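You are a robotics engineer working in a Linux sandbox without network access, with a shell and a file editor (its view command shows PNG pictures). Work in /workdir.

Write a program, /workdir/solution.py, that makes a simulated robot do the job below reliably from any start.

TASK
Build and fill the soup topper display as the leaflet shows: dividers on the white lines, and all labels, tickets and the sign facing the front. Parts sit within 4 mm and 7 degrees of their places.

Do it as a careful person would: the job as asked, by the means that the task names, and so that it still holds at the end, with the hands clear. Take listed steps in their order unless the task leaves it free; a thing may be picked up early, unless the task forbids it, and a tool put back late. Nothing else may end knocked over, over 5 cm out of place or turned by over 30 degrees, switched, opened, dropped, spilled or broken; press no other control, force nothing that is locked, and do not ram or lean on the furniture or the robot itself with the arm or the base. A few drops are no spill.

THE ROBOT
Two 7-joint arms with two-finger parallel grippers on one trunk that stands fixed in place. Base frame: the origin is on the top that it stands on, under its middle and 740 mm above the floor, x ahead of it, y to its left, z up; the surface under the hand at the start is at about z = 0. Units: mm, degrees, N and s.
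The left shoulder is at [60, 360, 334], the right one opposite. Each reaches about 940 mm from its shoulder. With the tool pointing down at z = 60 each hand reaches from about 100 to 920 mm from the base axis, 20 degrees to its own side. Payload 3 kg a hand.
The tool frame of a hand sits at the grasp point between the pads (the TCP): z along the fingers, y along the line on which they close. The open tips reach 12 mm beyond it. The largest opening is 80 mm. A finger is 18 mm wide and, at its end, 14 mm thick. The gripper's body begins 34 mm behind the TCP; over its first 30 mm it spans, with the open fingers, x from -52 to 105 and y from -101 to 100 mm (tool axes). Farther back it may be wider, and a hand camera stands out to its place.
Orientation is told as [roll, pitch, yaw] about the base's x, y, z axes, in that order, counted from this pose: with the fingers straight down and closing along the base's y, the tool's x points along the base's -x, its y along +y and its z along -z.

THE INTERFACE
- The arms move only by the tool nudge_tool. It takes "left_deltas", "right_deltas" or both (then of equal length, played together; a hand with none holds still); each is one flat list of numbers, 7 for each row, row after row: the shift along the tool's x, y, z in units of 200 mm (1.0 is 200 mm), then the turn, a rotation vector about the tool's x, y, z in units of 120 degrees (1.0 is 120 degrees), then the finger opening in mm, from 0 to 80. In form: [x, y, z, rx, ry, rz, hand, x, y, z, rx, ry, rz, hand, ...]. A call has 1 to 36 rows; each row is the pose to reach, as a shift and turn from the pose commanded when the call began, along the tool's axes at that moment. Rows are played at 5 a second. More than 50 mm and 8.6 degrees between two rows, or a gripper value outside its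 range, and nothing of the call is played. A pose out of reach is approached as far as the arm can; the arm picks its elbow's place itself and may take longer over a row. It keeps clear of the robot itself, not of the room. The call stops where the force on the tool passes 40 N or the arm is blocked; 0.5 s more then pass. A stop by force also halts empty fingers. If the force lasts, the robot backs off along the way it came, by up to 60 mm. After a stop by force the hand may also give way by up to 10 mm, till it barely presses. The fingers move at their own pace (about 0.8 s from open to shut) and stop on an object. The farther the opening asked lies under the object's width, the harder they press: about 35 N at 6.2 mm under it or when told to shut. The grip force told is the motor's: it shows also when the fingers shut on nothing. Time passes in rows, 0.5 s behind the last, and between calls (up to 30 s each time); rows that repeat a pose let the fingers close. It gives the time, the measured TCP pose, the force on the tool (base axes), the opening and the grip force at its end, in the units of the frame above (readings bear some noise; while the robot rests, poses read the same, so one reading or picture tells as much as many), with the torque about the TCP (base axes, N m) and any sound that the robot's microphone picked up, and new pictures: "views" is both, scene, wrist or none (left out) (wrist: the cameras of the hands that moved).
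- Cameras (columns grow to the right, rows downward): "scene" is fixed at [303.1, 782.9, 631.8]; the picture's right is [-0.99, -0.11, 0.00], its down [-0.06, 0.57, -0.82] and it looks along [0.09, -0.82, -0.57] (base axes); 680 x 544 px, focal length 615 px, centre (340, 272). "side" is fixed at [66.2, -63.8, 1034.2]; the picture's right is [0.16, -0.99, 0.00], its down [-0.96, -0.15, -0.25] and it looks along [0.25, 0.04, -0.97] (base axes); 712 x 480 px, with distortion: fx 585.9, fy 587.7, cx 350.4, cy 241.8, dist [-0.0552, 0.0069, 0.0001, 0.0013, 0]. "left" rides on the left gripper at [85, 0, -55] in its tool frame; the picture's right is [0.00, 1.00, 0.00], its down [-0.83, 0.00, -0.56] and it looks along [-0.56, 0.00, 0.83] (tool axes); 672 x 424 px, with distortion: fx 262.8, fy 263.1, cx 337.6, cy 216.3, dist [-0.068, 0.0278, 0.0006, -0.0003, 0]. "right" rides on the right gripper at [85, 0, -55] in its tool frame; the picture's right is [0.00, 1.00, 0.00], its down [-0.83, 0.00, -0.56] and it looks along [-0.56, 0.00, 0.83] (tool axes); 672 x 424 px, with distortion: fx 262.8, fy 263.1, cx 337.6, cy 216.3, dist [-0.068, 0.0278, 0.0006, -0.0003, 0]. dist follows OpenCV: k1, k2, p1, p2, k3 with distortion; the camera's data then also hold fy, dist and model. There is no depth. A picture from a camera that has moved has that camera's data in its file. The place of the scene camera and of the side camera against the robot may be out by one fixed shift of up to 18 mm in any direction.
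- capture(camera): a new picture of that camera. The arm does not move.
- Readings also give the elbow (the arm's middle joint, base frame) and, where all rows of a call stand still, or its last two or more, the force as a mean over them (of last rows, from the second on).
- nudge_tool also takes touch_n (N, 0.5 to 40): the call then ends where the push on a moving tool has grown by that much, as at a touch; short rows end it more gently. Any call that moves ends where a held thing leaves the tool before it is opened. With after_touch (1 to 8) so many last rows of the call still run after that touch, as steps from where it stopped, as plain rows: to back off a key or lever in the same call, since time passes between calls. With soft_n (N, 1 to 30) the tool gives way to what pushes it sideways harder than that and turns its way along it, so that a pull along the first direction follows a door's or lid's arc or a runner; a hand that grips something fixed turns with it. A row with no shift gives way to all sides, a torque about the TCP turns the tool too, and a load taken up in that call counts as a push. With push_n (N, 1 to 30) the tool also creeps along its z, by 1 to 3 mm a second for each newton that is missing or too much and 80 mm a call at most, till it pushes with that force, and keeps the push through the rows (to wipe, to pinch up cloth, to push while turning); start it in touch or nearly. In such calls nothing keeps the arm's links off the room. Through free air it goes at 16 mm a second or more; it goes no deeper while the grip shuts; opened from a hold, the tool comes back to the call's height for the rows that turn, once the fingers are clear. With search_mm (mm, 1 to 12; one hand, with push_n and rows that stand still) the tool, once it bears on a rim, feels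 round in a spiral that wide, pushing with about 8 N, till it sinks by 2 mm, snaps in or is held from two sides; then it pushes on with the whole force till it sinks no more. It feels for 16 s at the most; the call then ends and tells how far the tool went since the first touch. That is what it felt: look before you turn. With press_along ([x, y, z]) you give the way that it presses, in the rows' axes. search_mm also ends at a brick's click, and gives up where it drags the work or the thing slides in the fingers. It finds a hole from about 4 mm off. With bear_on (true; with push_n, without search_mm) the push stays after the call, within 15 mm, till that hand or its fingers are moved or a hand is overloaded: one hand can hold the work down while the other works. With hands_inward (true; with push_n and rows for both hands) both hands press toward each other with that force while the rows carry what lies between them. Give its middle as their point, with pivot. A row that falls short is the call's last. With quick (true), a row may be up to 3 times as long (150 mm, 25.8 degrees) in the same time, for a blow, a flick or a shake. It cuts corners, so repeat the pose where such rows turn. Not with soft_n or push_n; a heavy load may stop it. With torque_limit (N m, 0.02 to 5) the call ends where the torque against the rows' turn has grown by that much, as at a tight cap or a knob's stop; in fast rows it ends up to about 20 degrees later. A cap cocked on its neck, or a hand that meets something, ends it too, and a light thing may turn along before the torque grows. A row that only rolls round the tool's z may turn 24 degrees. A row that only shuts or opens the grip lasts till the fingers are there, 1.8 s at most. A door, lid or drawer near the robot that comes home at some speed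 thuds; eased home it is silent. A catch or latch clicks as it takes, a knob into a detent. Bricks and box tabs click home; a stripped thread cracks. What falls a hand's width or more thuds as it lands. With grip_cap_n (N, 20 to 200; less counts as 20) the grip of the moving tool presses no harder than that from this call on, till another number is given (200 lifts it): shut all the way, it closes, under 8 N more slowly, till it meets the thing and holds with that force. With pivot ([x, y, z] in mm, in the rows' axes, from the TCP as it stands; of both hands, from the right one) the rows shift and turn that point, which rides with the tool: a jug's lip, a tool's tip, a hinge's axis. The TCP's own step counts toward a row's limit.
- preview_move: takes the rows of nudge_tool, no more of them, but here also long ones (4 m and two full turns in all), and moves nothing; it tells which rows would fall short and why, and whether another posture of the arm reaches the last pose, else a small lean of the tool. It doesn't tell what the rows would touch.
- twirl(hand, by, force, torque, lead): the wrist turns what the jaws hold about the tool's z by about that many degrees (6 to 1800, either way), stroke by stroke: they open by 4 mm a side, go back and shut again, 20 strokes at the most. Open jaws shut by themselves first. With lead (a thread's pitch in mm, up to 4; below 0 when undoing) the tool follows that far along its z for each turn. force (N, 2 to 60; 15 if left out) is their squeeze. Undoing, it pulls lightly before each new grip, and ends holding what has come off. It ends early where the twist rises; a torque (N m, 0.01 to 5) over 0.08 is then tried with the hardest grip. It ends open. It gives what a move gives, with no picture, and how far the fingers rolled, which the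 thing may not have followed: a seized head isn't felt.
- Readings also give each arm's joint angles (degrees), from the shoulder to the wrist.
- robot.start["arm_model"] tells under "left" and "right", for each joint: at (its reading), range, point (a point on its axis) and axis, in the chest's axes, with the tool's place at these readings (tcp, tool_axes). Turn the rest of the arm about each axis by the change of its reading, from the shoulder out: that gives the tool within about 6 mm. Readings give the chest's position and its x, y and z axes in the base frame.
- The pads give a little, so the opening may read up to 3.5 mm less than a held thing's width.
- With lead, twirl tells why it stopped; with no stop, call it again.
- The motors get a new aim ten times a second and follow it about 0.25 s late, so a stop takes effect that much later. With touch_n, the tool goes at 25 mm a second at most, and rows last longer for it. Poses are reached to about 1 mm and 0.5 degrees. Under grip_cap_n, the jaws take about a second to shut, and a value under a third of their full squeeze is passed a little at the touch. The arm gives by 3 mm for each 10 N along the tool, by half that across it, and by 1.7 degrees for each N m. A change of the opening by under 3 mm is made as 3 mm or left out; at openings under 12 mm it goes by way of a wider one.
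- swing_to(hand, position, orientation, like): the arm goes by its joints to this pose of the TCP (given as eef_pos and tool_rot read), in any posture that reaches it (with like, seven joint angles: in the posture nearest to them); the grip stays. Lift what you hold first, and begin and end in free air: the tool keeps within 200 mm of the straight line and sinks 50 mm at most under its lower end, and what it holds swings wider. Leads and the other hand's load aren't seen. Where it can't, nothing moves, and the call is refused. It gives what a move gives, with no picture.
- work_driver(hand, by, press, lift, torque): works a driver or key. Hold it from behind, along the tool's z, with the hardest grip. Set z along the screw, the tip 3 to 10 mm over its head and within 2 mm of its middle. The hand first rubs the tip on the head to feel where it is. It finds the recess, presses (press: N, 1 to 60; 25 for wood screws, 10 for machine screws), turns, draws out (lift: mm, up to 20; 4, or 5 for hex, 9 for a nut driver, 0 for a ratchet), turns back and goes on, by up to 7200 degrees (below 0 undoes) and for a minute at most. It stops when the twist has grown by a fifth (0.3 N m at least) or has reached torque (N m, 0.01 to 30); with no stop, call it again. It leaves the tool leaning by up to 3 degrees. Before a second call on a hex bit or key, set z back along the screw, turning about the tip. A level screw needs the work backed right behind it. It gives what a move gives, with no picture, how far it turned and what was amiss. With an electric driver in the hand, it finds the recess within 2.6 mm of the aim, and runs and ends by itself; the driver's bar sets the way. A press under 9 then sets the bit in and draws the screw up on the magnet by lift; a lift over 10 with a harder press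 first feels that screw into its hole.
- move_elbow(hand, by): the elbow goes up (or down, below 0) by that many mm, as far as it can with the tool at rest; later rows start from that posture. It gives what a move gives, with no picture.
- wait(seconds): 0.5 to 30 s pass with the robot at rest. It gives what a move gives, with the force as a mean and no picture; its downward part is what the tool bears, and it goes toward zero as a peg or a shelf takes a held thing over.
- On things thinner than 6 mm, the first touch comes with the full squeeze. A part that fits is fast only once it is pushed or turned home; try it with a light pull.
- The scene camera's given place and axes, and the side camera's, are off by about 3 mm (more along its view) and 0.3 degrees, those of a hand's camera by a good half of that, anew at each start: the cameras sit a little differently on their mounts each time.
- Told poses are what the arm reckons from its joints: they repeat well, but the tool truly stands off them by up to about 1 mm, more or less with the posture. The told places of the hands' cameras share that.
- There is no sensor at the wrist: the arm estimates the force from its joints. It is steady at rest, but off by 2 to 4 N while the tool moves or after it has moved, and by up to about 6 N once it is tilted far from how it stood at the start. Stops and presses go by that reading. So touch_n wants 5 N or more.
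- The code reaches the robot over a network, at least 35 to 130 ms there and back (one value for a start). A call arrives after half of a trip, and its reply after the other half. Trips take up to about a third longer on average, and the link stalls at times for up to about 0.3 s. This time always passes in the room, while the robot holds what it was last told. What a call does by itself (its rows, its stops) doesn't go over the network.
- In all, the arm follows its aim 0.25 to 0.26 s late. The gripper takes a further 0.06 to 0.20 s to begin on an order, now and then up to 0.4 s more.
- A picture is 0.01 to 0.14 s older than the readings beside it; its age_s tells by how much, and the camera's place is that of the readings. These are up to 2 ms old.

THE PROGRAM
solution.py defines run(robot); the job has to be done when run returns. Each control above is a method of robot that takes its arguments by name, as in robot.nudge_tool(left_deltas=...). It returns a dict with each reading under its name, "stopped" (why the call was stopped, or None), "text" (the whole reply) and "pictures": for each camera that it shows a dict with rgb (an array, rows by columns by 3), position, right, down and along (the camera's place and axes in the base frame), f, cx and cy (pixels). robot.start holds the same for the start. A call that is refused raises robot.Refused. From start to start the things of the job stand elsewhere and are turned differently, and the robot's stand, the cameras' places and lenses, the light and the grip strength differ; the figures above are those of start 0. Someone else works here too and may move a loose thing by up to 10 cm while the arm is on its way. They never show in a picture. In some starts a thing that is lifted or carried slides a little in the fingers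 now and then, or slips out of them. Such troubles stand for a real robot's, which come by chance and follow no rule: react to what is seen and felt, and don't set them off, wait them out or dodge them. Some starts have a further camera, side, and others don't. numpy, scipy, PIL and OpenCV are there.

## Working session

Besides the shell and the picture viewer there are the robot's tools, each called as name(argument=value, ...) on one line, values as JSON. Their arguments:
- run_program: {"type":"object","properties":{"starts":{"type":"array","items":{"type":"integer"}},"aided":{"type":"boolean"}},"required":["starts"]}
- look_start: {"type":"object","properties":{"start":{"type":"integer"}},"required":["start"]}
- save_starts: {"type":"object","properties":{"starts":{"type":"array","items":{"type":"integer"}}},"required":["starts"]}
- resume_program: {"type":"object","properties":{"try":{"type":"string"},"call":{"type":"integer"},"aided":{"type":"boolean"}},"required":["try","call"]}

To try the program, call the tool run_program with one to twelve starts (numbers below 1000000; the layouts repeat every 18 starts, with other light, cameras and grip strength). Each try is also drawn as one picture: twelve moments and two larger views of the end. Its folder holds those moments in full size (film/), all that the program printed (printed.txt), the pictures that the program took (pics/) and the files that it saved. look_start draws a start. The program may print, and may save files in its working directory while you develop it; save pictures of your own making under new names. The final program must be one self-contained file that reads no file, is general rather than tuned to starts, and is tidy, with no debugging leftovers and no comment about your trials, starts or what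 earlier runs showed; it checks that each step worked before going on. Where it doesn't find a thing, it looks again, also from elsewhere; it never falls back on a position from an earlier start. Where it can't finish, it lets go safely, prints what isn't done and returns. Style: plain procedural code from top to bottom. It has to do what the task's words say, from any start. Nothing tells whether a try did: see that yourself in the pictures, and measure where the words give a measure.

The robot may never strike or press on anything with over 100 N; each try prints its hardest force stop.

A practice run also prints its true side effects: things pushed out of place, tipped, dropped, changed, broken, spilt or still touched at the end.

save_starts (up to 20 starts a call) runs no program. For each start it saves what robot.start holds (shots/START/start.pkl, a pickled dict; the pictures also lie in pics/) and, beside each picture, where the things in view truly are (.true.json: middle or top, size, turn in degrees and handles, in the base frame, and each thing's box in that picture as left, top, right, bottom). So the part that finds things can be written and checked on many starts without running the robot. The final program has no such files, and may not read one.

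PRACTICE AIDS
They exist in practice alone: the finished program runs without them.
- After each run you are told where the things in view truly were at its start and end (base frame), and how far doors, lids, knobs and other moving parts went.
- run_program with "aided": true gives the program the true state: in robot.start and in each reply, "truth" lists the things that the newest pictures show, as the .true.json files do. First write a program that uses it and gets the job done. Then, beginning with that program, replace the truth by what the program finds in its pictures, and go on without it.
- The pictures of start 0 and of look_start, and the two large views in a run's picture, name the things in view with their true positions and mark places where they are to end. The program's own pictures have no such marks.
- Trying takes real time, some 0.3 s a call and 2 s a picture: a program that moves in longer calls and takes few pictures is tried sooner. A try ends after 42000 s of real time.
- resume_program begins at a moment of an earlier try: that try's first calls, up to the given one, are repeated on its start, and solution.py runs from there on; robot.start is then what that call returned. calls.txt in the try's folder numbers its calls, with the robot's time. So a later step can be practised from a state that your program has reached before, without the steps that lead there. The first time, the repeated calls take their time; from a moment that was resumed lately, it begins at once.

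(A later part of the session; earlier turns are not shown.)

```bash
cd /workdir && cat dev/p3*.py dev/p5*.py
```

```text
# ---------------------------------------------------------------- moving the arms

SIDE = {"left": 1, "right": -1}
OTHER = {"left": "right", "right": "left"}


def tool_at(station):
    """Tool pose of a station: x, y, z, roll, pitch and a yaw that is not wrapped."""
    return frame(station[:3], station[3:]) @ DOWN


def tool_now(cell, hand):
    return tool_at([*cell.readings[hand + "_eef_pos"], *cell.readings[hand + "_tool_rot"]])


def joints_now(cell, hand):
    return np.array(cell.readings[hand + "_joint angles"])


def station_of(cell, hand, pose, roll_joint=-45.0):
    """The station of a tool pose whose yaw keeps the last joint nearest to the given angle."""
    angles = Rotation.from_matrix((pose @ DOWN)[:3, :3]).as_euler("xyz", degrees=True)
    outward = apply(pose, (0, 0, -200)) - cell.shoulder[hand]
    middle = np.degrees(np.arctan2(outward[1], outward[0])) + SIDE[hand] * roll_joint
    return np.r_[pose[:3, 3], angles[:2], middle + wrap(angles[2] - middle)]


def station_now(cell, hand):
    return station_of(cell, hand, tool_now(cell, hand), joints_now(cell, hand)[6])


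def between(stations, step, turn):
    """Stations along a path, without its first, no farther apart than step and turn."""
    path = []
    for a, b in zip(stations, stations[1:]):
        change = np.subtract(b, a)
        count = int(max(np.linalg.norm(change[:3]) / step, np.linalg.norm(change[3:] * (2, 1, 1)) / turn)) + 1
        path += [a + change * (k + 1) / count for k in range(count)]
    return path


def rows_for(cell, hand, path):
    back = np.linalg.inv(tool_now(cell, hand))
    rows = []
    for station in path:
        local = back @ tool_at(station)
        turn = Rotation.from_matrix(local[:3, :3]).as_rotvec(degrees=True)
        rows += [*local[:3, 3] / 200, *turn / 120, cell.opening[hand]]
    return {hand + "_deltas": [float(value) for value in rows]}


def move(cell, hand, stations, step=40.0, **options):
    """Go through the stations; True if the hand got to the last one without a stop."""
    cell.parked[hand] = False
    path = between([station_now(cell, hand), *stations], step, 7.5)
    path.append(path[-1])
    while path:
        count = len(path) if len(path) <= 22 else 20
        goal = tool_at(path[count - 1])
        leeway = 3 + 0.015 * gap(tool_now(cell, hand), goal)[0]
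        cell.readings = cell.robot.nudge_tool(**rows_for(cell, hand, path[:count]), **options)
        follow_load(cell, hand)
        shift, turn = gap(tool_now(cell, hand), goal)
        if cell.readings["stopped"] or shift > leeway or turn > 2.5:
            log("   move ended", hand, shift, turn, path[count - 1], joints_now(cell, hand), cell.readings[hand + "_ft_force"])  #dev
            return False
        path = path[count:]
    return True


def go(cell, hand, *tools, step=25):
    """A short straight move through tool poses."""
    joint = joints_now(cell, hand)[6]
    if not move(cell, hand, [station_of(cell, hand, tool, joint) for tool in tools], step):
        raise Setback("the " + hand + " hand was stopped")


def feel_to(cell, hand, tool, step, force=7):
    """Go to a tool pose, but stop at a touch; gives how far short of it the hand ends."""
    way = unit((tool - tool_now(cell, hand))[:3, 3])
    move(cell, hand, [station_of(cell, hand, tool, joints_now(cell, hand)[6])], step, touch_n=force)
    return (tool - tool_now(cell, hand))[:3, 3] @ way


def straight_down(cell, hand):
    """Which way is down, in the tool's axes."""
    return (-tool_now(cell, hand)[2, :3]).tolist()


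def held_by(cell, hand):
    return next((thing for thing in cell.things if thing.hand == hand), None)


def grips_well(cell, hand, grip):
    return max(0.6, grip.width - 5) < cell.readings[hand + "_grip_width"] < grip.width + 3


def follow_load(cell, hand):
    """Note where the hand has taken its load, and whether it still has it."""
    thing = held_by(cell, hand)
    if thing is not None:
        put(cell, thing, tool_now(cell, hand) @ thing.in_tool)
        if not grips_well(cell, hand, thing.grip) or "left the tool" in (cell.readings["stopped"] or ""):
            log("SLIP", thing.name, thing.pose[:3, 3], cell.readings[hand + "_grip_width"])  #dev
            lose(thing)
            raise Setback("the " + thing.name + " left the fingers")


def set_fingers(cell, hand, opening, **options):
    """Open or shut the fingers on the spot."""
    cell.opening[hand] = float(np.clip(opening, 0, 80))
    cell.readings = cell.robot.nudge_tool(**rows_for(cell, hand, [station_now(cell, hand)] * 3), **options)


def arm_model(start, hand):
    """An arm's joints and its tool, as they stand at the start, in the base frame."""
    told, chest = start["arm_model"][hand], frame(start["chest position"])
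    chest[:3, :3] = np.transpose(start["chest axes"])
    return Record(at=np.array(told["at"]), limits=np.transpose(told["range"]), points=apply(chest, told["point"]),
                  axes=unit(told["axis"] @ chest[:3, :3].T), tool=chest @ from_axes(told["tcp"], *told["tool_axes"][1:]))


def arm_pose(arm, angles):
    """The tool's pose at these joint angles, and the axis and the place of each joint."""
    links = np.tile(np.eye(4), (8, 1, 1))
    links[1:, :3, :3] = Rotation.from_rotvec(arm.axes * (angles - arm.at)[:, None], degrees=True).as_matrix()
    links[1:, :3, 3] = arm.points - np.einsum("kij,kj->ki", links[1:, :3, :3], arm.points)
    for k in range(1, 8):
        links[k] = links[k - 1] @ links[k]
    axes, points = [np.einsum("kij,kj->ki", links[:7, :3, :3], part) for part in (arm.axes, arm.points)]
    return links[7] @ arm.tool, axes, points + links[:7, :3, 3]


def joints_for(cell, hand, angles, goal, free=np.ones(7)):
    """The nearest joint angles for a tool pose close by; None if out of reach or the elbow nears the wall."""
    arm, wall = cell.arm[hand], min(bench(cell)[1][0] + 120, cell.readings[hand + "_elbow"][1] - 10)
    for _ in range(2):
        tool, axes, points = arm_pose(arm, angles)
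        turn = Rotation.from_matrix(goal[:3, :3] @ tool[:3, :3].T).as_rotvec()
        error = np.r_[(goal - tool)[:3, 3] / 1000, turn]
        rates = np.c_[np.cross(axes, tool[:3, 3] - points) / 1000, axes].T * free
        wanted = angles + np.degrees(np.linalg.pinv(rates) @ error)
        rates[:, wanted != np.clip(wanted, *arm.limits)] = 0
        angles = np.clip(angles + np.degrees(np.linalg.pinv(rates) @ error), *arm.limits)
    if points[3, 1] < wall or np.linalg.norm(error[:3]) > 0.02 or np.linalg.norm(turn) > 0.1:
        if free.all(): log("   arm cannot follow", hand, goal[:3, 3], np.int32(angles), points[3, 1])  #dev
        return None
    return angles


def arm_follows(cell, hand, stations):
    """Whether the arm, moving its joints as little as it can, gets along a way."""
    angles = joints_now(cell, hand)
    for station in between([station_now(cell, hand), *stations], 40, 10):
        angles = joints_for(cell, hand, angles, tool_at(station))
        if angles is None:
            return False
    return True


def in_reach(cell, hand, stations):
    """Whether the arm can go through the stations, by our own reckoning and by the robot's."""
    if not arm_follows(cell, hand, stations):
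        return False
    path = between([station_now(cell, hand), *stations], 400.0, 60.0)
    try:
        text = cell.robot.preview_move(**rows_for(cell, hand, path))["text"]
    except cell.robot.Refused:
        return False
    if "fall short" in text: log("   preview:", len(path), text[:170])  #dev
    return "fall short" not in text
# ---------------------------------------------------------------- keeping clear of things

def hand_bounds(opening):
    """Boxes around the hand in the tool frame, each with the margin that it keeps."""
    rows = [(-22, 22, -101, 101, -80, -34, 5), (-31, 31, -101, 101, -112, -65, 5),  # body
            (-52, -20, -18, 18, -82, -45, 3), (72, 112, -20, 20, -85, -48, 5), (25, 95, -14, 14, -115, -70, 5),
            (-46, 46, -90, 90, -155, -110, 5), (-52, 52, -52, 52, -290, -150, 5)]  # wrist
    for side in (1, -1):
        for x, y0, y1, z0, z1 in ((9, 0, 14, -8, 12), (10, 2, 20, -21, -8), (11, 6, 26, -34, -21)):
            rows.append((-x, x, *sorted(side * (opening / 2 + y) for y in (y0, y1)), z0, z1, 1))
    return np.array(rows, float)


@lru_cache
def hand_model(opening):
    """The hand as a thing, for the other one to keep clear of."""
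    return model(None, (160, 200, 300), [box(*row[:6].reshape(3, 2), step=6) for row in hand_bounds(opening)])


def box_distance(points, bounds):
    """Distance of each point from each box; below 0 inside."""
    beyond = np.maximum(bounds[:, 0:6:2] - points[:, None], points[:, None] - bounds[:, 1:6:2])
    return np.linalg.norm(np.maximum(beyond, 0), axis=-1) + np.minimum(beyond.max(-1), 0)


def forearm(cell, hand, tool):
    """Points along the forearm, with the elbow up."""
    joint, axis = apply(tool, (0, 0, -207)), tool[:3, 2]
    back = cell.shoulder[hand] + (0, 0, 300) - joint
    wrist = joint + 88 * unit(back - axis * (back @ axis))
    out = wrist - cell.shoulder[hand]
    length = np.linalg.norm(out)
    along = np.clip((length ** 2 + 327 ** 2 - 393 ** 2) / (2 * length), -327, 327)
    up = unit(np.array([0, 0, 1.0]) - unit(out) * unit(out)[2])
    elbow = cell.shoulder[hand] + unit(out) * along + up * np.sqrt(327 ** 2 - along ** 2)
    return wrist + np.outer((0, 0.2, 0.4), elbow - wrist)


def obstacles(cell, *but, more=()):
    """The surface points of all that stands about, and the thing that each belongs to."""
    things = [*others(cell, *but), *more]
    points = np.vstack([apply(thing.pose, thing.kind.cloud) for thing in things])
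    owners = np.repeat(np.arange(len(things)), [len(thing.kind.cloud) for thing in things])
    tall = (points[:, 2] > 110) & np.array([thing.kind is not ARM_FOOT for thing in things])[owners]
    return Record(things=things, points=points, owners=owners, tall=tall)


def load_room(scene, kind, pose):
    """How far a thing at that pose is from all else."""
    local = (scene.points - pose[:3, 3]) @ pose[:3, :3]
    near = (np.abs(local - kind.middle) < kind.size / 2 + 30).all(1)
    floor = apply(pose, np.vstack([solid.corners for solid in kind.solids]))[:, 2].min()
    return min(floor, box_distance(local[near], kind.bounds).min(initial=30))


def hand_room(cell, scene, hand, tool, opening):
    """How much room the hand has to each thing of the scene, and last to the bench and its walls."""
    bounds = hand_bounds(opening)
    room = np.full(len(scene.things) + 1, 30.0)
    local = (scene.points - tool[:3, 3]) @ tool[:3, :3]
    near = ((local > (-85, -135, -320)) & (local < (145, 135, 45))).all(1)
    np.minimum.at(room, scene.owners[near], (box_distance(local[near], bounds) - bounds[:, 6]).min(1))
    arm = forearm(cell, hand, tool)
    np.minimum.at(room, scene.owners[scene.tall],
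                  np.linalg.norm(scene.points[scene.tall, None] - arm, axis=-1).min(1) - 68)
    middles = apply(tool, (bounds[:, 0:6:2] + bounds[:, 1:6:2]) / 2)
    halves = (bounds[:, 1:6:2] - bounds[:, 0:6:2]) / 2 @ np.abs(tool[:3, :3]).T + bounds[:, 6:]
    (_, back), (right, _) = bench(cell)
    room[-1] = min(30, (middles - halves)[:, 2].min(), back - 8 - (middles + halves)[:, 0].max(),
                   (middles - halves)[:, 1].min() - right - 8)
    return room


def hands_clear(still, opening, tool, other_opening):
    """Whether a hand can come straight in to a tool pose, and the still one then draw straight back."""
    bounds, cloud = hand_bounds(other_opening), hand_model(round(opening)).cloud
    for back, other_back in ((0, 0), (0, 20), (0, 45), (20, 0), (45, 0)):
        local = np.linalg.inv(tool @ frame((0, 0, -other_back))) @ still @ frame((0, 0, -back))
        if (box_distance(apply(local, cloud), bounds) - bounds[:, 6]).min() < 2:
            return False
    return True


def room_at(cell, scene, hand, station, opening, load=None):
    """The least room of the hand and of its load, which is a kind and its pose in the tool."""
    tool = tool_at(station)
    room = hand_room(cell, scene, hand, tool, opening).min()
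    return room if load is None else min(room, load_room(scene, load[0], tool @ load[1]))


def safe_height(cell):
    """How high an empty hand travels: higher while a thing may be anywhere."""
    return 190 if any(thing.pose is None for thing in cell.things) else 140


def pushed_out(cell, hand, station):
    """The station moved away from the mast and the arms' feet, within reach, to where the hand can turn freely."""
    station, own, other = np.array(station, float), cell.shoulder[hand][:2], cell.shoulder[OTHER[hand]][:2]
    for centre, least, most in [(np.zeros(2), 200, None), (other, 250, None), (own, 330, 730)] * 3:
        away = station[:2] - centre
        station[:2] = centre + unit(away) * np.clip(np.linalg.norm(away), least, most)
    return station


def route(cell, scene, hand, start, end, opening, load=None):
    """The lowest clear way from one station to another, as stations without the first; or None."""
    ends = [room_at(cell, scene, hand, station, opening, load) for station in (start, end)]
    far = np.linalg.norm(start[:3] - end[:3]) > 60 or np.abs(start[3:] - end[3:]).max() > 20
    lowest = max(min(start[2], end[2]), safe_height(cell) if load is None and far else 0)
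    for height in lowest + np.array([0, 15, 30, 50, 75, 100, 135, 175, 220, 280]):
        ups = [np.r_[station[:2], max(station[2], height), station[3:]] for station in (start, end)]
        outs = [pushed_out(cell, hand, up) if far else up for up in ups]
        middle = [pushed_out(cell, hand, outs[0] + (outs[1] - outs[0]) * k) for k in (1 / 3, 2 / 3)] if far else []
        for way in ([outs[0], *middle, outs[1], end], [ups[0], outs[0], *middle, outs[1], ups[1], end]):
            for station in between([start, *way], 14, 7):
                needed = min(12, *(min(room - 1, 4) + max(0, np.linalg.norm(station[:2] - at[:2]) - 15) / 5
                                   for room, at in zip(ends, (start, end))))
                if room_at(cell, scene, hand, station, opening, load) < needed:
                    break
            else:
                return way
    return None


def unwind(cell, hand, room):
    """Bring an arm that has wound itself up back to a posture with its elbow up, as far as the room allows."""
    arm, now, third = cell.arm[hand], joints_now(cell, hand), np.eye(7)[2]
    tool, angles = arm_pose(arm, now)[0], now
    while abs(angles[2]) > 3:
        trial = joints_for(cell, hand, angles - 3 * third * np.sign(angles), tool, 1 - third)
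        if trial is None or np.dot(gap(tool, arm_pose(arm, (trial + now) / 2)[0]), (1, 3)) > room - 8:
            break
        angles = trial
    if abs(angles[2] - now[2]) > 12:
        with suppress(cell.robot.Refused):
            cell.readings = cell.robot.swing_to(hand=hand, position=cell.readings[hand + "_eef_pos"],
                                                orientation=cell.readings[hand + "_tool_rot"], like=angles.tolist())
        follow_load(cell, hand)
        log("   unwound", np.int32(now), np.int32(angles), np.int32(joints_now(cell, hand)), "room", room)  #dev


def way_to(cell, hand, end):
    """A clear way for the hand, with what it holds, from where it is; or None."""
    thing, other = held_by(cell, hand), OTHER[hand]
    opening, load = max(cell.opening[hand], cell.readings[hand + "_grip_width"]), thing and (thing.kind, thing.in_tool)
    beside = new_thing("hand", hand_model(round(cell.readings[other + "_grip_width"])), tool_now(cell, other))
    scene = obstacles(cell, thing, more=[] if cell.parked[other] else [beside])
    if cell.parked[other]:
        unwind(cell, hand, room_at(cell, scene, hand, station_now(cell, hand), opening, load))
    return route(cell, scene, hand, station_now(cell, hand), np.array(end, float), opening, load)


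def travel(cell, hand, end, onward=None):
    """Take the hand, with what it holds, to a station; with onward, only if it can then go on through these."""
    way = way_to(cell, hand, end)
    if way is None or not (arm_follows(cell, hand, way) if onward is None else in_reach(cell, hand, way + onward)):
        raise NoWay("there is no clear way for the " + hand + " hand")
    if not move(cell, hand, way, step=30 if held_by(cell, hand) else 45):
        raise Setback("the " + hand + " hand was stopped on its way")


def park(cell, hand):
    """Take a hand out of the other one's way; an arm that cannot rise at once first goes aside."""
    if not cell.parked[hand]:
        (_, back), (right, _) = bench(cell)
        spots = {"left": (320, 680, 430, 0, 0, 40), "right": (min(520, back - 160), right + 170, 500, 0, 0, 0)}
        try:
            travel(cell, hand, spots[hand])
        except NoWay:
            travel(cell, hand, (450, 300 * SIDE[hand], 240, 0, 0, 0))
            travel(cell, hand, spots[hand])
        cell.parked[hand] = True


def take_over(cell, hand):
    park(cell, OTHER[hand])
    cell.working = hand


def draw_up(cell):
    """Raise hands that are low, straight up."""
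    for hand in SIDE:
        station, height = station_now(cell, hand), safe_height(cell)
        if station[2] < height - 3:
            with suppress(Setback):
                move(cell, hand, [np.r_[station[:2], height + 10, station[3:]]], 20)
```

```bash
cd /workdir && cat dev/p7*.py
```

```text
# ---------------------------------------------------------------- choosing a hand and a grip

RELEASE = 9.0  # how much wider than a thing the fingers open to let it go
WIDE = 26.0  # and to take it from the other hand


def strain(cell, hand, tool):
    """How awkward a tool pose is for an arm; infinite where it is not worth trying."""
    if tool[2, 2] > -0.45 or tool[2, 0] < -0.75:
        return np.inf
    roll, pitch, turn = station_of(cell, hand, tool)[3:]
    out = apply(tool, (0, 0, -190)) - cell.shoulder[hand]
    near, far = np.linalg.norm(out[:2]), np.linalg.norm(out)
    twist = abs(turn - np.degrees(np.arctan2(out[1], out[0])) + SIDE[hand] * 45)
    if near < 245 or far > 790 or twist > 172:
        return np.inf
    lean = 0.7 * (max(pitch, -2 * pitch) + abs(roll))
    return lean + max(0, 335 - near) * 0.6 + max(0, far - 700) * 0.4 + max(0, twist - 140)


def holds(thing):
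    """The grips by which a thing can be taken as it stands or lies."""
    if is_upright(thing.pose):
        return thing.kind.grips
    pose, found = straightened(thing.pose), []
    cloud = apply(pose, thing.kind.cloud)
    for point, axis, width in thing.kind.pinches:
        point, axis = apply(pose, point), pose[:3, :3] @ axis
        if abs(axis[2]) > 0.75:
            continue
        up = unit((0, 0, 1) - axis * axis[2])
        heights = ((cloud - point) @ up)[np.abs((cloud - point) @ np.cross(axis, up)) < 9]
        for side, pitch in grid((1, -1), (0, 20, -20, 30, -30, 40, -40, 50, 60)):
            tool = from_axes(point, side * axis, -up) @ frame(angles=(0, pitch, 0))
            reach = 12 * -(tool[:3, 2] @ up) + 9 * abs(tool[:3, 0] @ up)
            rise = max(0, heights.min() + reach + 1.5)
            if rise - reach < heights.max() - 1:
                found.append(Record(pose=np.linalg.inv(pose) @ frame(rise * up) @ tool, width=width, spare=10.0,
                                    cost=rise + 30 * abs(axis[2]), sink=5 * (rise > 4)))
    return found


def free_height(scene, kind, pose):
    """How far a thing has to go straight up from a pose to be clear of all around it."""
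    return next((height for height in range(12, 170, 3) if load_room(scene, kind, raised(pose, height)) > 6), None)


def way_in(cell, hand, tool, height):
    """The stations around a tool pose: drawn back, just above it, there, and lifted by the height."""
    above = frame(24 * unit((0, 0, 1) - tool[:3, 1] * tool[2, 1])) @ tool
    return [station_of(cell, hand, pose) for pose in (above @ frame((0, 0, -41)), above, tool, raised(tool, height + 12))]


def room_along(cell, scene, hand, stations, opening):
    return np.min([hand_room(cell, scene, hand, tool_at(station), opening)
                   for station in [stations[0], *between(stations[:3], 13, 7), *between(stations[2:], 13, 7)]], 0)


def takes(cell, things):
    """Every hand and grip that might take up one of the things."""
    found = []
    for thing in things:
        pose = straightened(thing.pose)
        for grip in holds(thing):
            tool = pose @ grip.pose
            missed = sum(np.linalg.norm((tool - miss)[:3, 3]) < 15 and abs(tool[:3, 1] @ miss[:3, 1]) > 0.8
                         for miss in thing.misses)
            for hand in SIDE:
                cost = strain(cell, hand, tool) + grip.cost + 15 * (hand != cell.working) + 60 * missed
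                if cost < np.inf and (is_upright(pose) or not missed):
                    found.append(Record(thing=thing, hand=hand, grip=grip, cost=cost))
    return sorted(found, key=lambda take: take.cost)


def plan_for(cell, take, seat, next_grip=None):
    leave = seat_pose(seat) @ take.grip.pose
    cost = take.cost + seat.cost + strain(cell, take.hand, leave) + 5 * (leave[0, 0] + 1)
    return Record(thing=take.thing, hand=take.hand, grip=take.grip, seat=seat, next_grip=next_grip, cost=cost)


def direct_plans(cell, things, seats):
    """The plans in which one hand takes one of the things to one of the seats."""
    return [plan_for(cell, take, seat) for take in takes(cell, things) for seat in seats]


def meetings(cell, hand, hold, grip):
    """Seats in the air where two hands with these grips lean away from each other."""
    first, second = hold.pose[:3, 2], grip.pose[:3, 2]
    middle = (hold.pose[:3, 3] + grip.pose[:3, 3]) / 2
    vee = from_axes(middle, SIDE[hand] * unit(second - first), -unit(first + second))
    seats = []
    for x, z, tilt, turn in grid((400, 480), (220, 300), (0, -12, 12), (0, -30, 30, -60, 60)):
        pose = frame((x, 0, z), (tilt, 0, turn)) @ np.linalg.inv(vee)
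        seats.append(new_seat(None, pose, strain(cell, OTHER[hand], pose @ grip.pose) + abs(turn) / 6))
    return seats


def passing_plans(cell, thing, seats):
    """The plans in which one hand takes a thing up and passes it to the other, for one of the seats."""
    plans, counts = [], {False: 0, True: 0}
    for take in takes(cell, [thing]):
        trial = plan_for(cell, take, new_seat(None, raised(straightened(thing.pose), 150)))
        lay_out(cell, trial)
        if trial.blockers and (counts[True] > 2 or not can_be_cleared(cell, trial)):
            continue
        grips = []
        for grip in thing.kind.grips:
            if abs(grip.pose[:3, 2] @ take.grip.pose[:3, 2]) < 0.55 and grip.pose[2, 2] < -0.45:
                cost = min(strain(cell, OTHER[take.hand], seat_pose(seat) @ grip.pose) + seat.cost for seat in seats)
                if cost < np.inf and fits_hand(thing.kind, grip):
                    grips.append((cost + grip.cost / 3, grip))
        clear = ((cost, grip) for cost, grip in sorted(grips, key=lambda pair: pair[0])
                 if hands_clear(take.grip.pose, take.grip.width + RELEASE, grip.pose, min(80, grip.width + WIDE)))
        for cost, grip in islice(clear, 3):
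            for seat in meetings(cell, take.hand, take.grip, grip):
                seat.cost += cost
                plans.append(plan_for(cell, take, seat, grip))
            counts[bool(trial.blockers)] += 1
        if counts[False] > 15:
            break
    return plans


def fits_hand(kind, grip):
    """Whether the open hand has room round the thing itself."""
    return box_distance(apply(np.linalg.inv(grip.pose), kind.cloud), hand_bounds(grip.width + grip.spare)).min() > 2


def lay_out(cell, plan):
    """Work out a plan's ways in and out, and what stands in them."""
    thing, grip, hand, goal = plan.thing, plan.grip, plan.hand, seat_pose(plan.seat)
    pose, rest = straightened(thing.pose), obstacles(cell, thing)
    plan.lift, drop = free_height(rest, thing.kind, pose), free_height(rest, thing.kind, goal)
    plan.blockers, plan.room = [None], -1
    if plan.lift and drop and fits_hand(thing.kind, grip):
        plan.take = way_in(cell, hand, pose @ grip.pose, plan.lift)
        plan.leave = way_in(cell, hand, goal @ grip.pose, drop)
        room = np.minimum(room_along(cell, rest, hand, plan.take, grip.width + grip.spare),
                          room_along(cell, rest, hand, plan.leave, grip.width + RELEASE))
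        plan.blockers, plan.room = [[*rest.things, None][k] for k in np.flatnonzero(room < 0)], room.min()


def workable(cell, plan):
    """Whether the arms can do the whole of a plan from where they are."""
    hand, grip, other = plan.hand, plan.grip, OTHER[plan.hand]
    load = (plan.thing.kind, np.linalg.inv(grip.pose))
    carry = route(cell, obstacles(cell, plan.thing), hand, plan.take[3], plan.leave[3], grip.width, load)
    if carry is None:
        return False
    take_over(cell, hand)
    if plan.next_grip is not None:
        there = plan.seat.place @ plan.next_grip.pose
        stations = [station_of(cell, other, there @ frame((0, 0, -back))) for back in (50, 0)]
        room = room_at(cell, obstacles(cell, plan.thing), other, stations[1], 80)
        if room < 10 or not in_reach(cell, other, stations):
            return False
    cell.opening[hand] = min(80.0, grip.width + grip.spare)
    come = way_to(cell, hand, plan.take[0])
    return come is not None and in_reach(cell, hand, come + plan.take[1:] + carry + plan.leave[2::-1])


def best_first(plans):
    return sorted((plan for plan in plans if plan.cost < np.inf), key=lambda plan: plan.cost)


def can_be_cleared(cell, plan):
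    """Whether a plan that is laid out would do, once loose products are out of its way.

    For a fallen thing, whatever else stands in the way may be moved too."""
    fallen = not is_upright(plan.thing.pose)
    return (all(one and one.kind.grips and (fallen or is_product(one) and one.on is None) for one in plan.blockers)
            and arm_follows(cell, plan.hand, plan.take[::-1] + plan.leave[::-1]))


def choose(cell, plans):
    """The best plan that can be done now; else None and the best one for which room can be made."""
    plans, clear, blocked, tried = best_first(plans)[:250], [], None, 0
    for k, plan in enumerate(plans):
        lay_out(cell, plan)
        if not plan.blockers:
            plan.cost += 2 * max(0, 6 - plan.room) + 20 * max(0, 2 - plan.room)
            clear.append(plan)
        elif blocked is None and can_be_cleared(cell, plan):
            blocked = plan
        clear.sort(key=lambda one: one.cost)
        while clear and tried < 30 and (k + 1 == len(plans) or clear[0].cost <= plans[k + 1].cost):
            best, tried = clear.pop(0), tried + 1
            log("  try", best.thing.name, best.hand, best.take[2], best.leave[2], "width", best.grip.width, "cost", best.cost, "room", best.room)  #dev
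            if workable(cell, best):
                return best, None
    return None, blocked


def free_spots(cell, thing, attitude=np.eye(4), cost=0.0, avoid=()):
    """New seats on the open bench, away from the stations to avoid, for a thing turned as the attitude tells."""
    (_, back), (right, left) = bench(cell)
    spots = grid(np.arange(180, back - 130, 25), np.arange(right + 130, left - 130, 25))
    scene = obstacles(cell, thing)
    room = cKDTree(scene.points[scene.points[:, 2] < 200, :2]).query(spots)[0]
    from_base = np.abs((spots - cell.base.pose[:2, 3]) @ cell.base.pose[:2, :2])
    feet = np.array([np.linalg.norm(spots - shoulder[:2], axis=1) for shoulder in cell.shoulder.values()])
    distances = np.linalg.norm(spots - thing.pose[:2, 3], axis=1)
    costs = cost + distances / 15 + np.maximum(0, 115 - room) + np.maximum(0, 350 - feet.min(0)) / 3
    costs[distances < 60 * (thing.hand is None)] = np.inf
    for station in avoid:
        costs[np.linalg.norm(spots - station[:2], axis=1) < 170] = np.inf
    cloud = thing.kind.cloud @ attitude[:3, :3].T
    resting = frame((*-cloud[:, :2].mean(0), -cloud[:, 2].min())) @ frame(-attitude[:3, 3]) @ attitude
    radius = np.linalg.norm(cloud[:, :2] - cloud[:, :2].mean(0), axis=1).max()
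    costs[(room < radius + 25) | ((from_base[:, 0] < 235) & (from_base[:, 1] < 215))] = np.inf
    chosen = []
    while len(chosen) < 32 and costs.min() < np.inf:
        best = np.argmin(costs)
        chosen += [new_seat(None, frame((*spots[best], 0), (0, 0, turn)) @ resting, costs[best] + abs(turn) / 8)
                   for turn in range(-135, 181, 45)]
        costs[np.linalg.norm(spots - spots[best], axis=1) < 70] = np.inf
    return chosen


def fixed_seats(cell, thing):
    """The free slots and holders of the base and the block that take a part, either way round."""
    if thing.kind is DIVIDER:
        on_base, on_block = frame([(0, y, FLOOR) for y in LINES]), RAILS
    elif thing.kind is SIGN:
        on_base, on_block = [frame((SIGN_X, 0, FLOOR))], [STAND]
    elif is_product(thing):
        return []
    else:
        on_base, on_block = frame([(TICKET_X, y, FLOOR) for y in LANES.values()]), HOLDERS
    seats = [new_seat(carrier, place @ FLIPS[turned], 20 * turned * (thing.kind is not DIVIDER))
             for carrier, places in ((cell.base, on_base), (cell.block, on_block)) for place in places for turned in (0, 1)]
    scene = obstacles(cell, thing, cell.base, cell.block)
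    return [seat for seat in seats if load_room(scene, thing.kind, seat_pose(seat)) > 1]


def resting_places(cell, thing, avoid=()):
    """Where a thing can stand and wait, other than where it stands now and away from the stations to avoid."""
    if is_product(thing):
        return free_spots(cell, thing, avoid=avoid)
    stands = thing.hand is None and is_upright(thing.pose)
    seats = [seat for seat in fixed_seats(cell, thing) if not stands or gap(seat_pose(seat), thing.pose)[0] > 15]
    for seat in seats:
        seat.cost += sum(max(0, 170 - np.linalg.norm(seat_pose(seat)[:2, 3] - station[:2])) for station in avoid)
    return seats


def stepping_stones(cell, thing, seats):
    """The resting places from which a thing could go on to one of the seats."""
    found, pose = [], thing.pose
    for seat in resting_places(cell, thing):
        thing.pose = seat_pose(seat)
        for plan in best_first(direct_plans(cell, [thing], seats))[:12]:
            lay_out(cell, plan)
            if can_be_cleared(cell, plan):
                found.append(new_seat(seat.carrier, seat.place, seat.cost + plan.cost))
                break
    thing.pose = pose
    return found


def drags(cell, thing):
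    """Hands and ways to draw a fallen thing by its top to where it has more room, the best first."""
    cloud, heart = apply(thing.pose, thing.kind.cloud), apply(thing.pose, thing.kind.heart)
    scene, lowest = obstacles(cell, thing), cloud[:, 2].min()
    top = np.r_[heart[:2], cloud[np.linalg.norm((cloud - heart)[:, :2], axis=1) < 14, 2].max()]
    higher, shifts, found = cKDTree(scene.points[scene.points[:, 2] > lowest + 2, :2]), [], []
    for bearing, length in grid(np.arange(16) * np.pi / 8, (25, 45, 80, 120)[:4 if lowest < 5 else 2]):
        shift = length * np.array([np.cos(bearing), np.sin(bearing), 0])
        rooms = np.array([higher.query((cloud + shift * k / 5)[:, :2])[0].min() for k in range(1, 6)])
        shifts.append(Record(shift=shift, cost=length / 20 - min(rooms[-1], 40) + 10 * np.sum(rooms < 3)))
    for pitch, turn in grid((0, 20, -20, 35), range(0, 360, 45)):
        start = frame(top + (0, 0, abs(pitch) / 6), (0, pitch, turn)) @ DOWN @ frame((0, 0, -12))
        for hand in SIDE:
            if hand_room(cell, scene, hand, start, 0).min() > -1:
                for way in best_first(shifts)[:12]:
                    tools = (raised(start, 30), start, frame(way.shift) @ start, frame(way.shift + (0, 0, 60)) @ start)
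                    found.append(Record(hand=hand, stations=[station_of(cell, hand, tool) for tool in tools],
                                        cost=way.cost + sum(strain(cell, hand, tool) for tool in tools) / 20))
    return (drag for drag in best_first(found) if room_along(cell, scene, drag.hand, drag.stations, 0).min() > -1)
```

```bash
cd /workdir && cat dev/p8*.py
```

```text
# ---------------------------------------------------------------- picking up and setting down

SHIFTS = ((0, 0), (0, 0), (1.5, 0), (-1.5, 0), (0, 1.5), (0, -1.5))  # of the tries at a seat


def grasp(cell, hand, thing, grip, pose):
    """Shut the fingers on a thing that is at that pose; True if they hold it."""
    set_fingers(cell, hand, 0, grip_cap_n=thing.kind.squeeze)
    log("  gripped", cell.readings[hand + "_grip_width"], cell.readings[hand + "_grasp_force"], cell.readings[hand + "_ft_force"])  #dev
    if not grips_well(cell, hand, grip):
        set_fingers(cell, hand, grip.width + grip.spare)
        return False
    off = np.linalg.inv(tool_now(cell, hand)) @ pose @ grip.pose
    turn = np.degrees(np.arctan2(off[0, 2], off[2, 2]))  # in all other ways the fingers line it up
    thing.in_tool = frame((off[0, 3], 0, off[2, 3]), (0, turn, 0)) @ np.linalg.inv(grip.pose)
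    thing.hand, thing.grip, thing.on, thing.place, thing.views, thing.misses = hand, grip, None, None, [], []
    return True


def pick_up(cell, plan):
    """Grip and lift a thing as planned; False if a closer look calls for a new plan."""
    thing, hand, grip = plan.thing, plan.hand, plan.grip
    travel(cell, hand, plan.take[0])
    planned = straightened(thing.pose)
    unchanged = look_at(cell, hand, thing)
    pose = straightened(thing.pose)
    shift, turn = gap(planned, pose)
    lay_out(cell, plan)
    if not unchanged or shift > 15 or turn > 20 or plan.room < -1.5:
        log("  new plan needed", shift, turn, [one and one.name for one in plan.blockers])  #dev
        return False
    back, above, there, _ = [tool_at(station) for station in plan.take]
    go(cell, hand, *[back] * (shift > 3 or turn > 5), above)
    short = feel_to(cell, hand, there, 4)
    if short < 3 and grip.sink:
        feel_to(cell, hand, frame(grip.sink * unit((there - above)[:3, 3])) @ there, 1)
    if short > 3 + grip.sink or not grasp(cell, hand, thing, grip, pose):
        go(cell, hand, above, back)
        thing.misses.append(there)
        lose(thing)
        raise Setback("the fingers missed the " + thing.name)
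    go(cell, hand, raised(tool_now(cell, hand), plan.lift + 12), step=10)
    return True


def hand_over(cell, plan):
    """Hold a thing out in the air and let the other hand take it."""
    thing, giver, taker, grip = plan.thing, plan.hand, OTHER[plan.hand], plan.next_grip
    travel(cell, giver, plan.leave[2])
    locate_load(cell, look(cell, giver), thing)
    there = thing.pose @ grip.pose
    back = there @ frame((0, 0, -50))
    cell.opening[taker] = min(80.0, grip.width + WIDE)
    travel(cell, taker, station_of(cell, taker, back))
    if feel_to(cell, taker, there, 4) > 3 or not grasp(cell, taker, thing, grip, thing.pose):
        go(cell, taker, back)
        raise Setback("the " + taker + " hand could not take the " + thing.name + " over")
    set_fingers(cell, giver, plan.grip.width + RELEASE)
    go(cell, giver, tool_now(cell, giver) @ frame((0, 0, -45)), step=12)
    take_over(cell, taker)


def line_up(cell, thing, seat, height, shift):
    """Bring the held thing that high over its seat, by eye; gives the tool pose that seats it."""
    hand = thing.hand
    for _ in range(4):
        view = look(cell, hand)
        if seat.carrier is not None:
            locate_carrier(cell, [view], seat.carrier)
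        if locate_load(cell, view, thing) and seat.carrier is cell.base and is_product(thing):
            raise Setback("the " + thing.name + " has slid in the fingers")
        aim = frame((*shift, 0)) @ seat_pose(seat) @ np.linalg.inv(thing.in_tool)
        distance, turn = gap(raised(aim, height), tool_now(cell, hand))
        log("    off aim", vec(np.linalg.inv(tool_now(cell, hand)) @ raised(aim, height)))  #dev
        if distance < 1.5 and turn < 0.8:
            break
        go(cell, hand, raised(aim, height + 4), raised(aim, height), step=6)
    return aim


def lower_in(cell, thing, aim, height):
    """Lower the held thing from that height, feeling for its slot if it meets a rim; True if it is in."""
    hand = thing.hand
    go(cell, hand, raised(aim, height - 3))
    for force in (7, 10):
        short = feel_to(cell, hand, raised(aim, -1.5), 4 if is_product(thing) else 1.5, force) - 1.5
        log("  lowered: short", short, "lateral", (tool_now(cell, hand) - aim)[:2, 3], cell.readings[hand + "_ft_force"], cell.readings[hand + "_grip_width"])  #dev
        if short < 3 or is_product(thing):
            return short < 5
    cell.readings = cell.robot.nudge_tool(**rows_for(cell, hand, [station_now(cell, hand)] * 2),
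                                          push_n=8, search_mm=4, press_along=straight_down(cell, hand))
    follow_load(cell, hand)
    log("  searched:", (tool_now(cell, hand) - aim)[:3, 3], cell.readings[hand + "_ft_force"])  #dev
    return (tool_now(cell, hand) - aim)[2, 3] < 4


def set_down(cell, thing, seat):
    """Set the held thing on a seat, let it go and measure it."""
    hand, scene = thing.hand, obstacles(cell, thing)
    aim, height = seat_pose(seat) @ np.linalg.inv(thing.in_tool), free_height(scene, thing.kind, seat_pose(seat))
    stations = height and way_in(cell, hand, aim, height)
    if not height or room_along(cell, scene, hand, stations, thing.grip.width + RELEASE).min() < -3:
        raise NoWay("there is no room to set the " + thing.name + " down")
    travel(cell, hand, stations[3], onward=stations[2::-1])
    go(cell, hand, raised(aim, height))
    for shift in SHIFTS:
        aim = line_up(cell, thing, seat, height, shift)
        if lower_in(cell, thing, aim, height):
            break
        go(cell, hand, raised(tool_now(cell, hand), 8), raised(aim, height + 4), raised(aim, height), step=6)
    else:
        raise Setback("the " + thing.name + " does not go into its seat")
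    thing.hand, thing.on, thing.place = None, seat.carrier, seat.carrier and seat.place
    set_fingers(cell, hand, thing.grip.width + RELEASE)
    put(cell, thing, seat_pose(seat))
    back, above = [tool_at(station) for station in way_in(cell, hand, tool_now(cell, hand), 0)[:2]]
    with suppress(Setback):
        go(cell, hand, above, back, step=12)
    look_at(cell, hand, thing)


def put_away(cell, thing):
    """Set a held thing wherever it can wait: standing if that can be done, else as it hangs in the hand."""
    hand = thing.hand
    take_over(cell, hand)
    seats = resting_places(cell, thing) + free_spots(cell, thing, DOWN @ thing.in_tool, 300)
    for seat in seats:
        seat.cost += strain(cell, hand, seat_pose(seat) @ np.linalg.inv(thing.in_tool))
    for seat in sorted(seats, key=lambda seat: seat.cost):
        if seat.cost < np.inf and thing.hand == hand:
            log("  put away", thing.name, seat_pose(seat)[:3, 3], seat.cost)  #dev
            try:
                set_down(cell, thing, seat)
            except NoWay:
                continue
            except Setback:
                if thing.hand is None or seat.carrier is None or seat.carrier.pose is None:
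                    raise
    if thing.hand is not None:
        raise Setback("the " + thing.name + " cannot be set down")


def make_room(cell, blocked):
    """Move a thing that stands in the way of a plan, or one that stands in its way in turn; False if none can be."""
    plan, avoid = None, []
    while plan is None and blocked is not None and len(avoid) < 6:
        thing, avoid = blocked.blockers[0], avoid + [blocked.take[2], blocked.leave[2]]
        log("aside:", thing.name, thing.pose[:3, 3])  #dev
        plan, blocked = choose(cell, direct_plans(cell, [thing], resting_places(cell, thing, avoid)))
    return carry_out(cell, plan)


def carry_out(cell, plan):
    """Do as a plan tells; False if there is none."""
    if plan is not None and pick_up(cell, plan):
        if plan.next_grip is None:
            set_down(cell, plan.thing, plan.seat)
        else:
            hand_over(cell, plan)
            put_away(cell, plan.thing)
    return plan is not None


def bring(cell, things, seats):
    """Take one of the things to one of the seats, or make room for that; False if no hand can do either."""
    plan, blocked = choose(cell, direct_plans(cell, things, seats))
    return carry_out(cell, plan) or make_room(cell, blocked)


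def drag_clear(cell, thing):
    """Put the shut fingers on a fallen thing and draw it to where it has more room; False if no hand can."""
    for drag in islice(drags(cell, thing), 20):
        hand, (above, start, end, up) = drag.hand, drag.stations
        take_over(cell, hand)
        cell.opening[hand] = 0.0
        try:
            travel(cell, hand, above, onward=[start, end, up])
        except NoWay:
            continue
        log("DRAG", thing.name, hand, start, end, drag.cost)  #dev
        set_fingers(cell, hand, 0)
        lose(thing)
        thing.misses, thing.last_pose = [], frame(end[:3] - start[:3]) @ thing.last_pose
        feel_to(cell, hand, raised(tool_at(start), -8), 3)
        here = station_now(cell, hand)
        cell.readings = cell.robot.nudge_tool(**rows_for(cell, hand, between([here, here + end - start], 8, 5)),
                                              push_n=7, press_along=straight_down(cell, hand))
        log("  dragged", station_now(cell, hand), cell.readings[hand + "_ft_force"])  #dev
        draw_up(cell)
        return True
    return False


def stand_up(cell, thing):
    """One move towards having a fallen thing upright; False if none can be made.

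    It is set up with one hand or with both; else it is laid or drawn into the open, or room is made round it."""
    log("STAND UP", thing.name)  #dev
    seats, blocked = resting_places(cell, thing), None
    for planner in (lambda: direct_plans(cell, [thing], seats), lambda: passing_plans(cell, thing, seats),
                    lambda: direct_plans(cell, [thing], free_spots(cell, thing, straightened(thing.pose)))):
        plan, hindered = choose(cell, planner())
        if carry_out(cell, plan):
            if is_upright(thing.pose) and thing.kind is not DIVIDER:
                lose(thing)  # which way it faces has to be seen anew
            return True
        blocked = blocked or hindered
    return make_room(cell, blocked) or drag_clear(cell, thing)


# ---------------------------------------------------------------- the job

def leaflet_steps(cell):
    """What goes where on the base, in the leaflet's order."""
    places = [("divider", 0, y) for y in LINES[::-1]]
    places += [(colour + " ticket", TICKET_X, LANES[colour]) for colour in ("yellow", "green", "red")]
    places += [(name, x, LANES[kind.colour]) for name, kind in PRODUCTS.items() for x in (PRODUCT_X, -PRODUCT_X)]
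    places += [("sign", SIGN_X, 0)]
    return [Record(name=name, seats=[new_seat(cell.base, frame((x, y, FLOOR)) @ flip)
                                     for flip in FLIPS[:2 if name == "divider" else 1]]) for name, x, y in places]


def occupant(cell, step):
    return next((thing for thing in others(cell) if thing.name == step.name and thing.on is cell.base
                 and gap(thing.place, step.seats[0].place)[0] < 10), None)


def is_done(cell, step):
    thing = occupant(cell, step)
    if thing is None or cell.base.pose is None:
        return False
    centre = frame(thing.kind.middle)
    return any(shift < 3 and turn < 5 for shift, turn in
               (gap(thing.pose @ centre, seat_pose(seat) @ centre) for seat in step.seats))


def do_step(cell, steps, step):
    """One move towards having a step done: straight to its place, else by way of another."""
    log("STEP", step.name, step.seats[0].place[:2, 3], cell.readings["time_s"], "AGAIN" * (occupant(cell, step) is not None))  #dev
    placed = [occupant(cell, other) for other in steps if is_done(cell, other)]
    things = [occupant(cell, step)] if occupant(cell, step) else [
        thing for thing in cell.things if thing.name == step.name and thing not in placed]
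    if not bring(cell, things, step.seats):
        if not any(bring(cell, [thing], stepping_stones(cell, thing, step.seats)) for thing in things):
            raise Setback("the " + step.name + " cannot be reached")


def work(cell, steps):
    """Put right whatever is amiss, else go on with the first step that is not done."""
    find_lost(cell)
    held = [thing for thing in cell.things if thing.hand is not None]
    fallen = [thing for thing in cell.things if not is_upright(thing.pose)]
    open_steps = [step for step in steps if not is_done(cell, step)]
    if held:
        put_away(cell, held[0])
    elif fallen:
        if not any(stand_up(cell, thing) for thing in sorted(fallen, key=height_of, reverse=True)):
            raise Setback("the fallen " + fallen[0].name + " cannot be taken up")
    elif open_steps:
        do_step(cell, steps, open_steps[0])
    find_lost(cell)
    inspect(cell)


def let_go(cell):
    """Lower what a hand still holds until it rests on something, and take the hands clear."""
    for hand in sorted(SIDE, key=cell.parked.get):
        thing = held_by(cell, hand)
        if thing is not None:
            with suppress(Setback):
                feel_to(cell, hand, raised(tool_now(cell, hand), -tool_now(cell, hand)[2, 3]), 4)
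            lose(thing)
            set_fingers(cell, hand, thing.grip.width + RELEASE)
            draw_up(cell)
        with suppress(Setback):
            park(cell, hand)


def new_cell(robot):
    """All that is known of the robot and the bench."""
    start = robot.start
    cell = Record(robot=robot, readings=start, bench_middle=None, working="right",
                  opening=dict.fromkeys(SIDE, 80.0), parked=dict.fromkeys(SIDE, False),
                  correction=dict.fromkeys(SIDE, np.eye(4)), grey={}, mount={}, shoulder={}, arm={})
    cell.base, cell.block = new_thing("base", BASE), new_thing("block", BLOCK)
    cell.leaflet = new_thing("leaflet", LEAFLET)
    cell.things = [cell.base, cell.block, cell.leaflet, new_thing("mast", MAST, np.eye(4))]
    cell.things += [new_thing(name, kind) for name, kind in PRODUCTS.items() for _ in range(2)]
    for hand in SIDE:
        cell.mount[hand] = np.linalg.inv(tool_now(cell, hand)) @ told_camera(start["pictures"][hand])
        cell.arm[hand] = arm_model(start, hand)
        cell.shoulder[hand] = cell.arm[hand].points[0]
        cell.things.append(new_thing("arm foot", ARM_FOOT, frame((*cell.shoulder[hand][:2], 0))))
    return cell


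def run(robot):
    cell = new_cell(robot)
    if not take_stock(cell):
        print("Not done: nothing is built, for the base, the leaflet or the block is not to be seen.")
        return
    steps, most, vain, trouble = leaflet_steps(cell), 0, 0, None
    while vain < 14:
        try:
            work(cell, steps)
            trouble = None
        except (Setback, robot.Refused) as setback:
            log("SETBACK", setback)  #dev
            trouble = setback
            draw_up(cell)
        done = sum(is_done(cell, step) for step in steps)
        if done == len(steps) and trouble is None:
            break
        most, vain = max(most, done), 0 if done > most else vain + 1
    let_go(cell)
    left = [step.name for step in steps if not is_done(cell, step)]
    if left or trouble:
        print("Not done:", ", ".join(left) or "the last check", "(%s)" % trouble if trouble else "")
```

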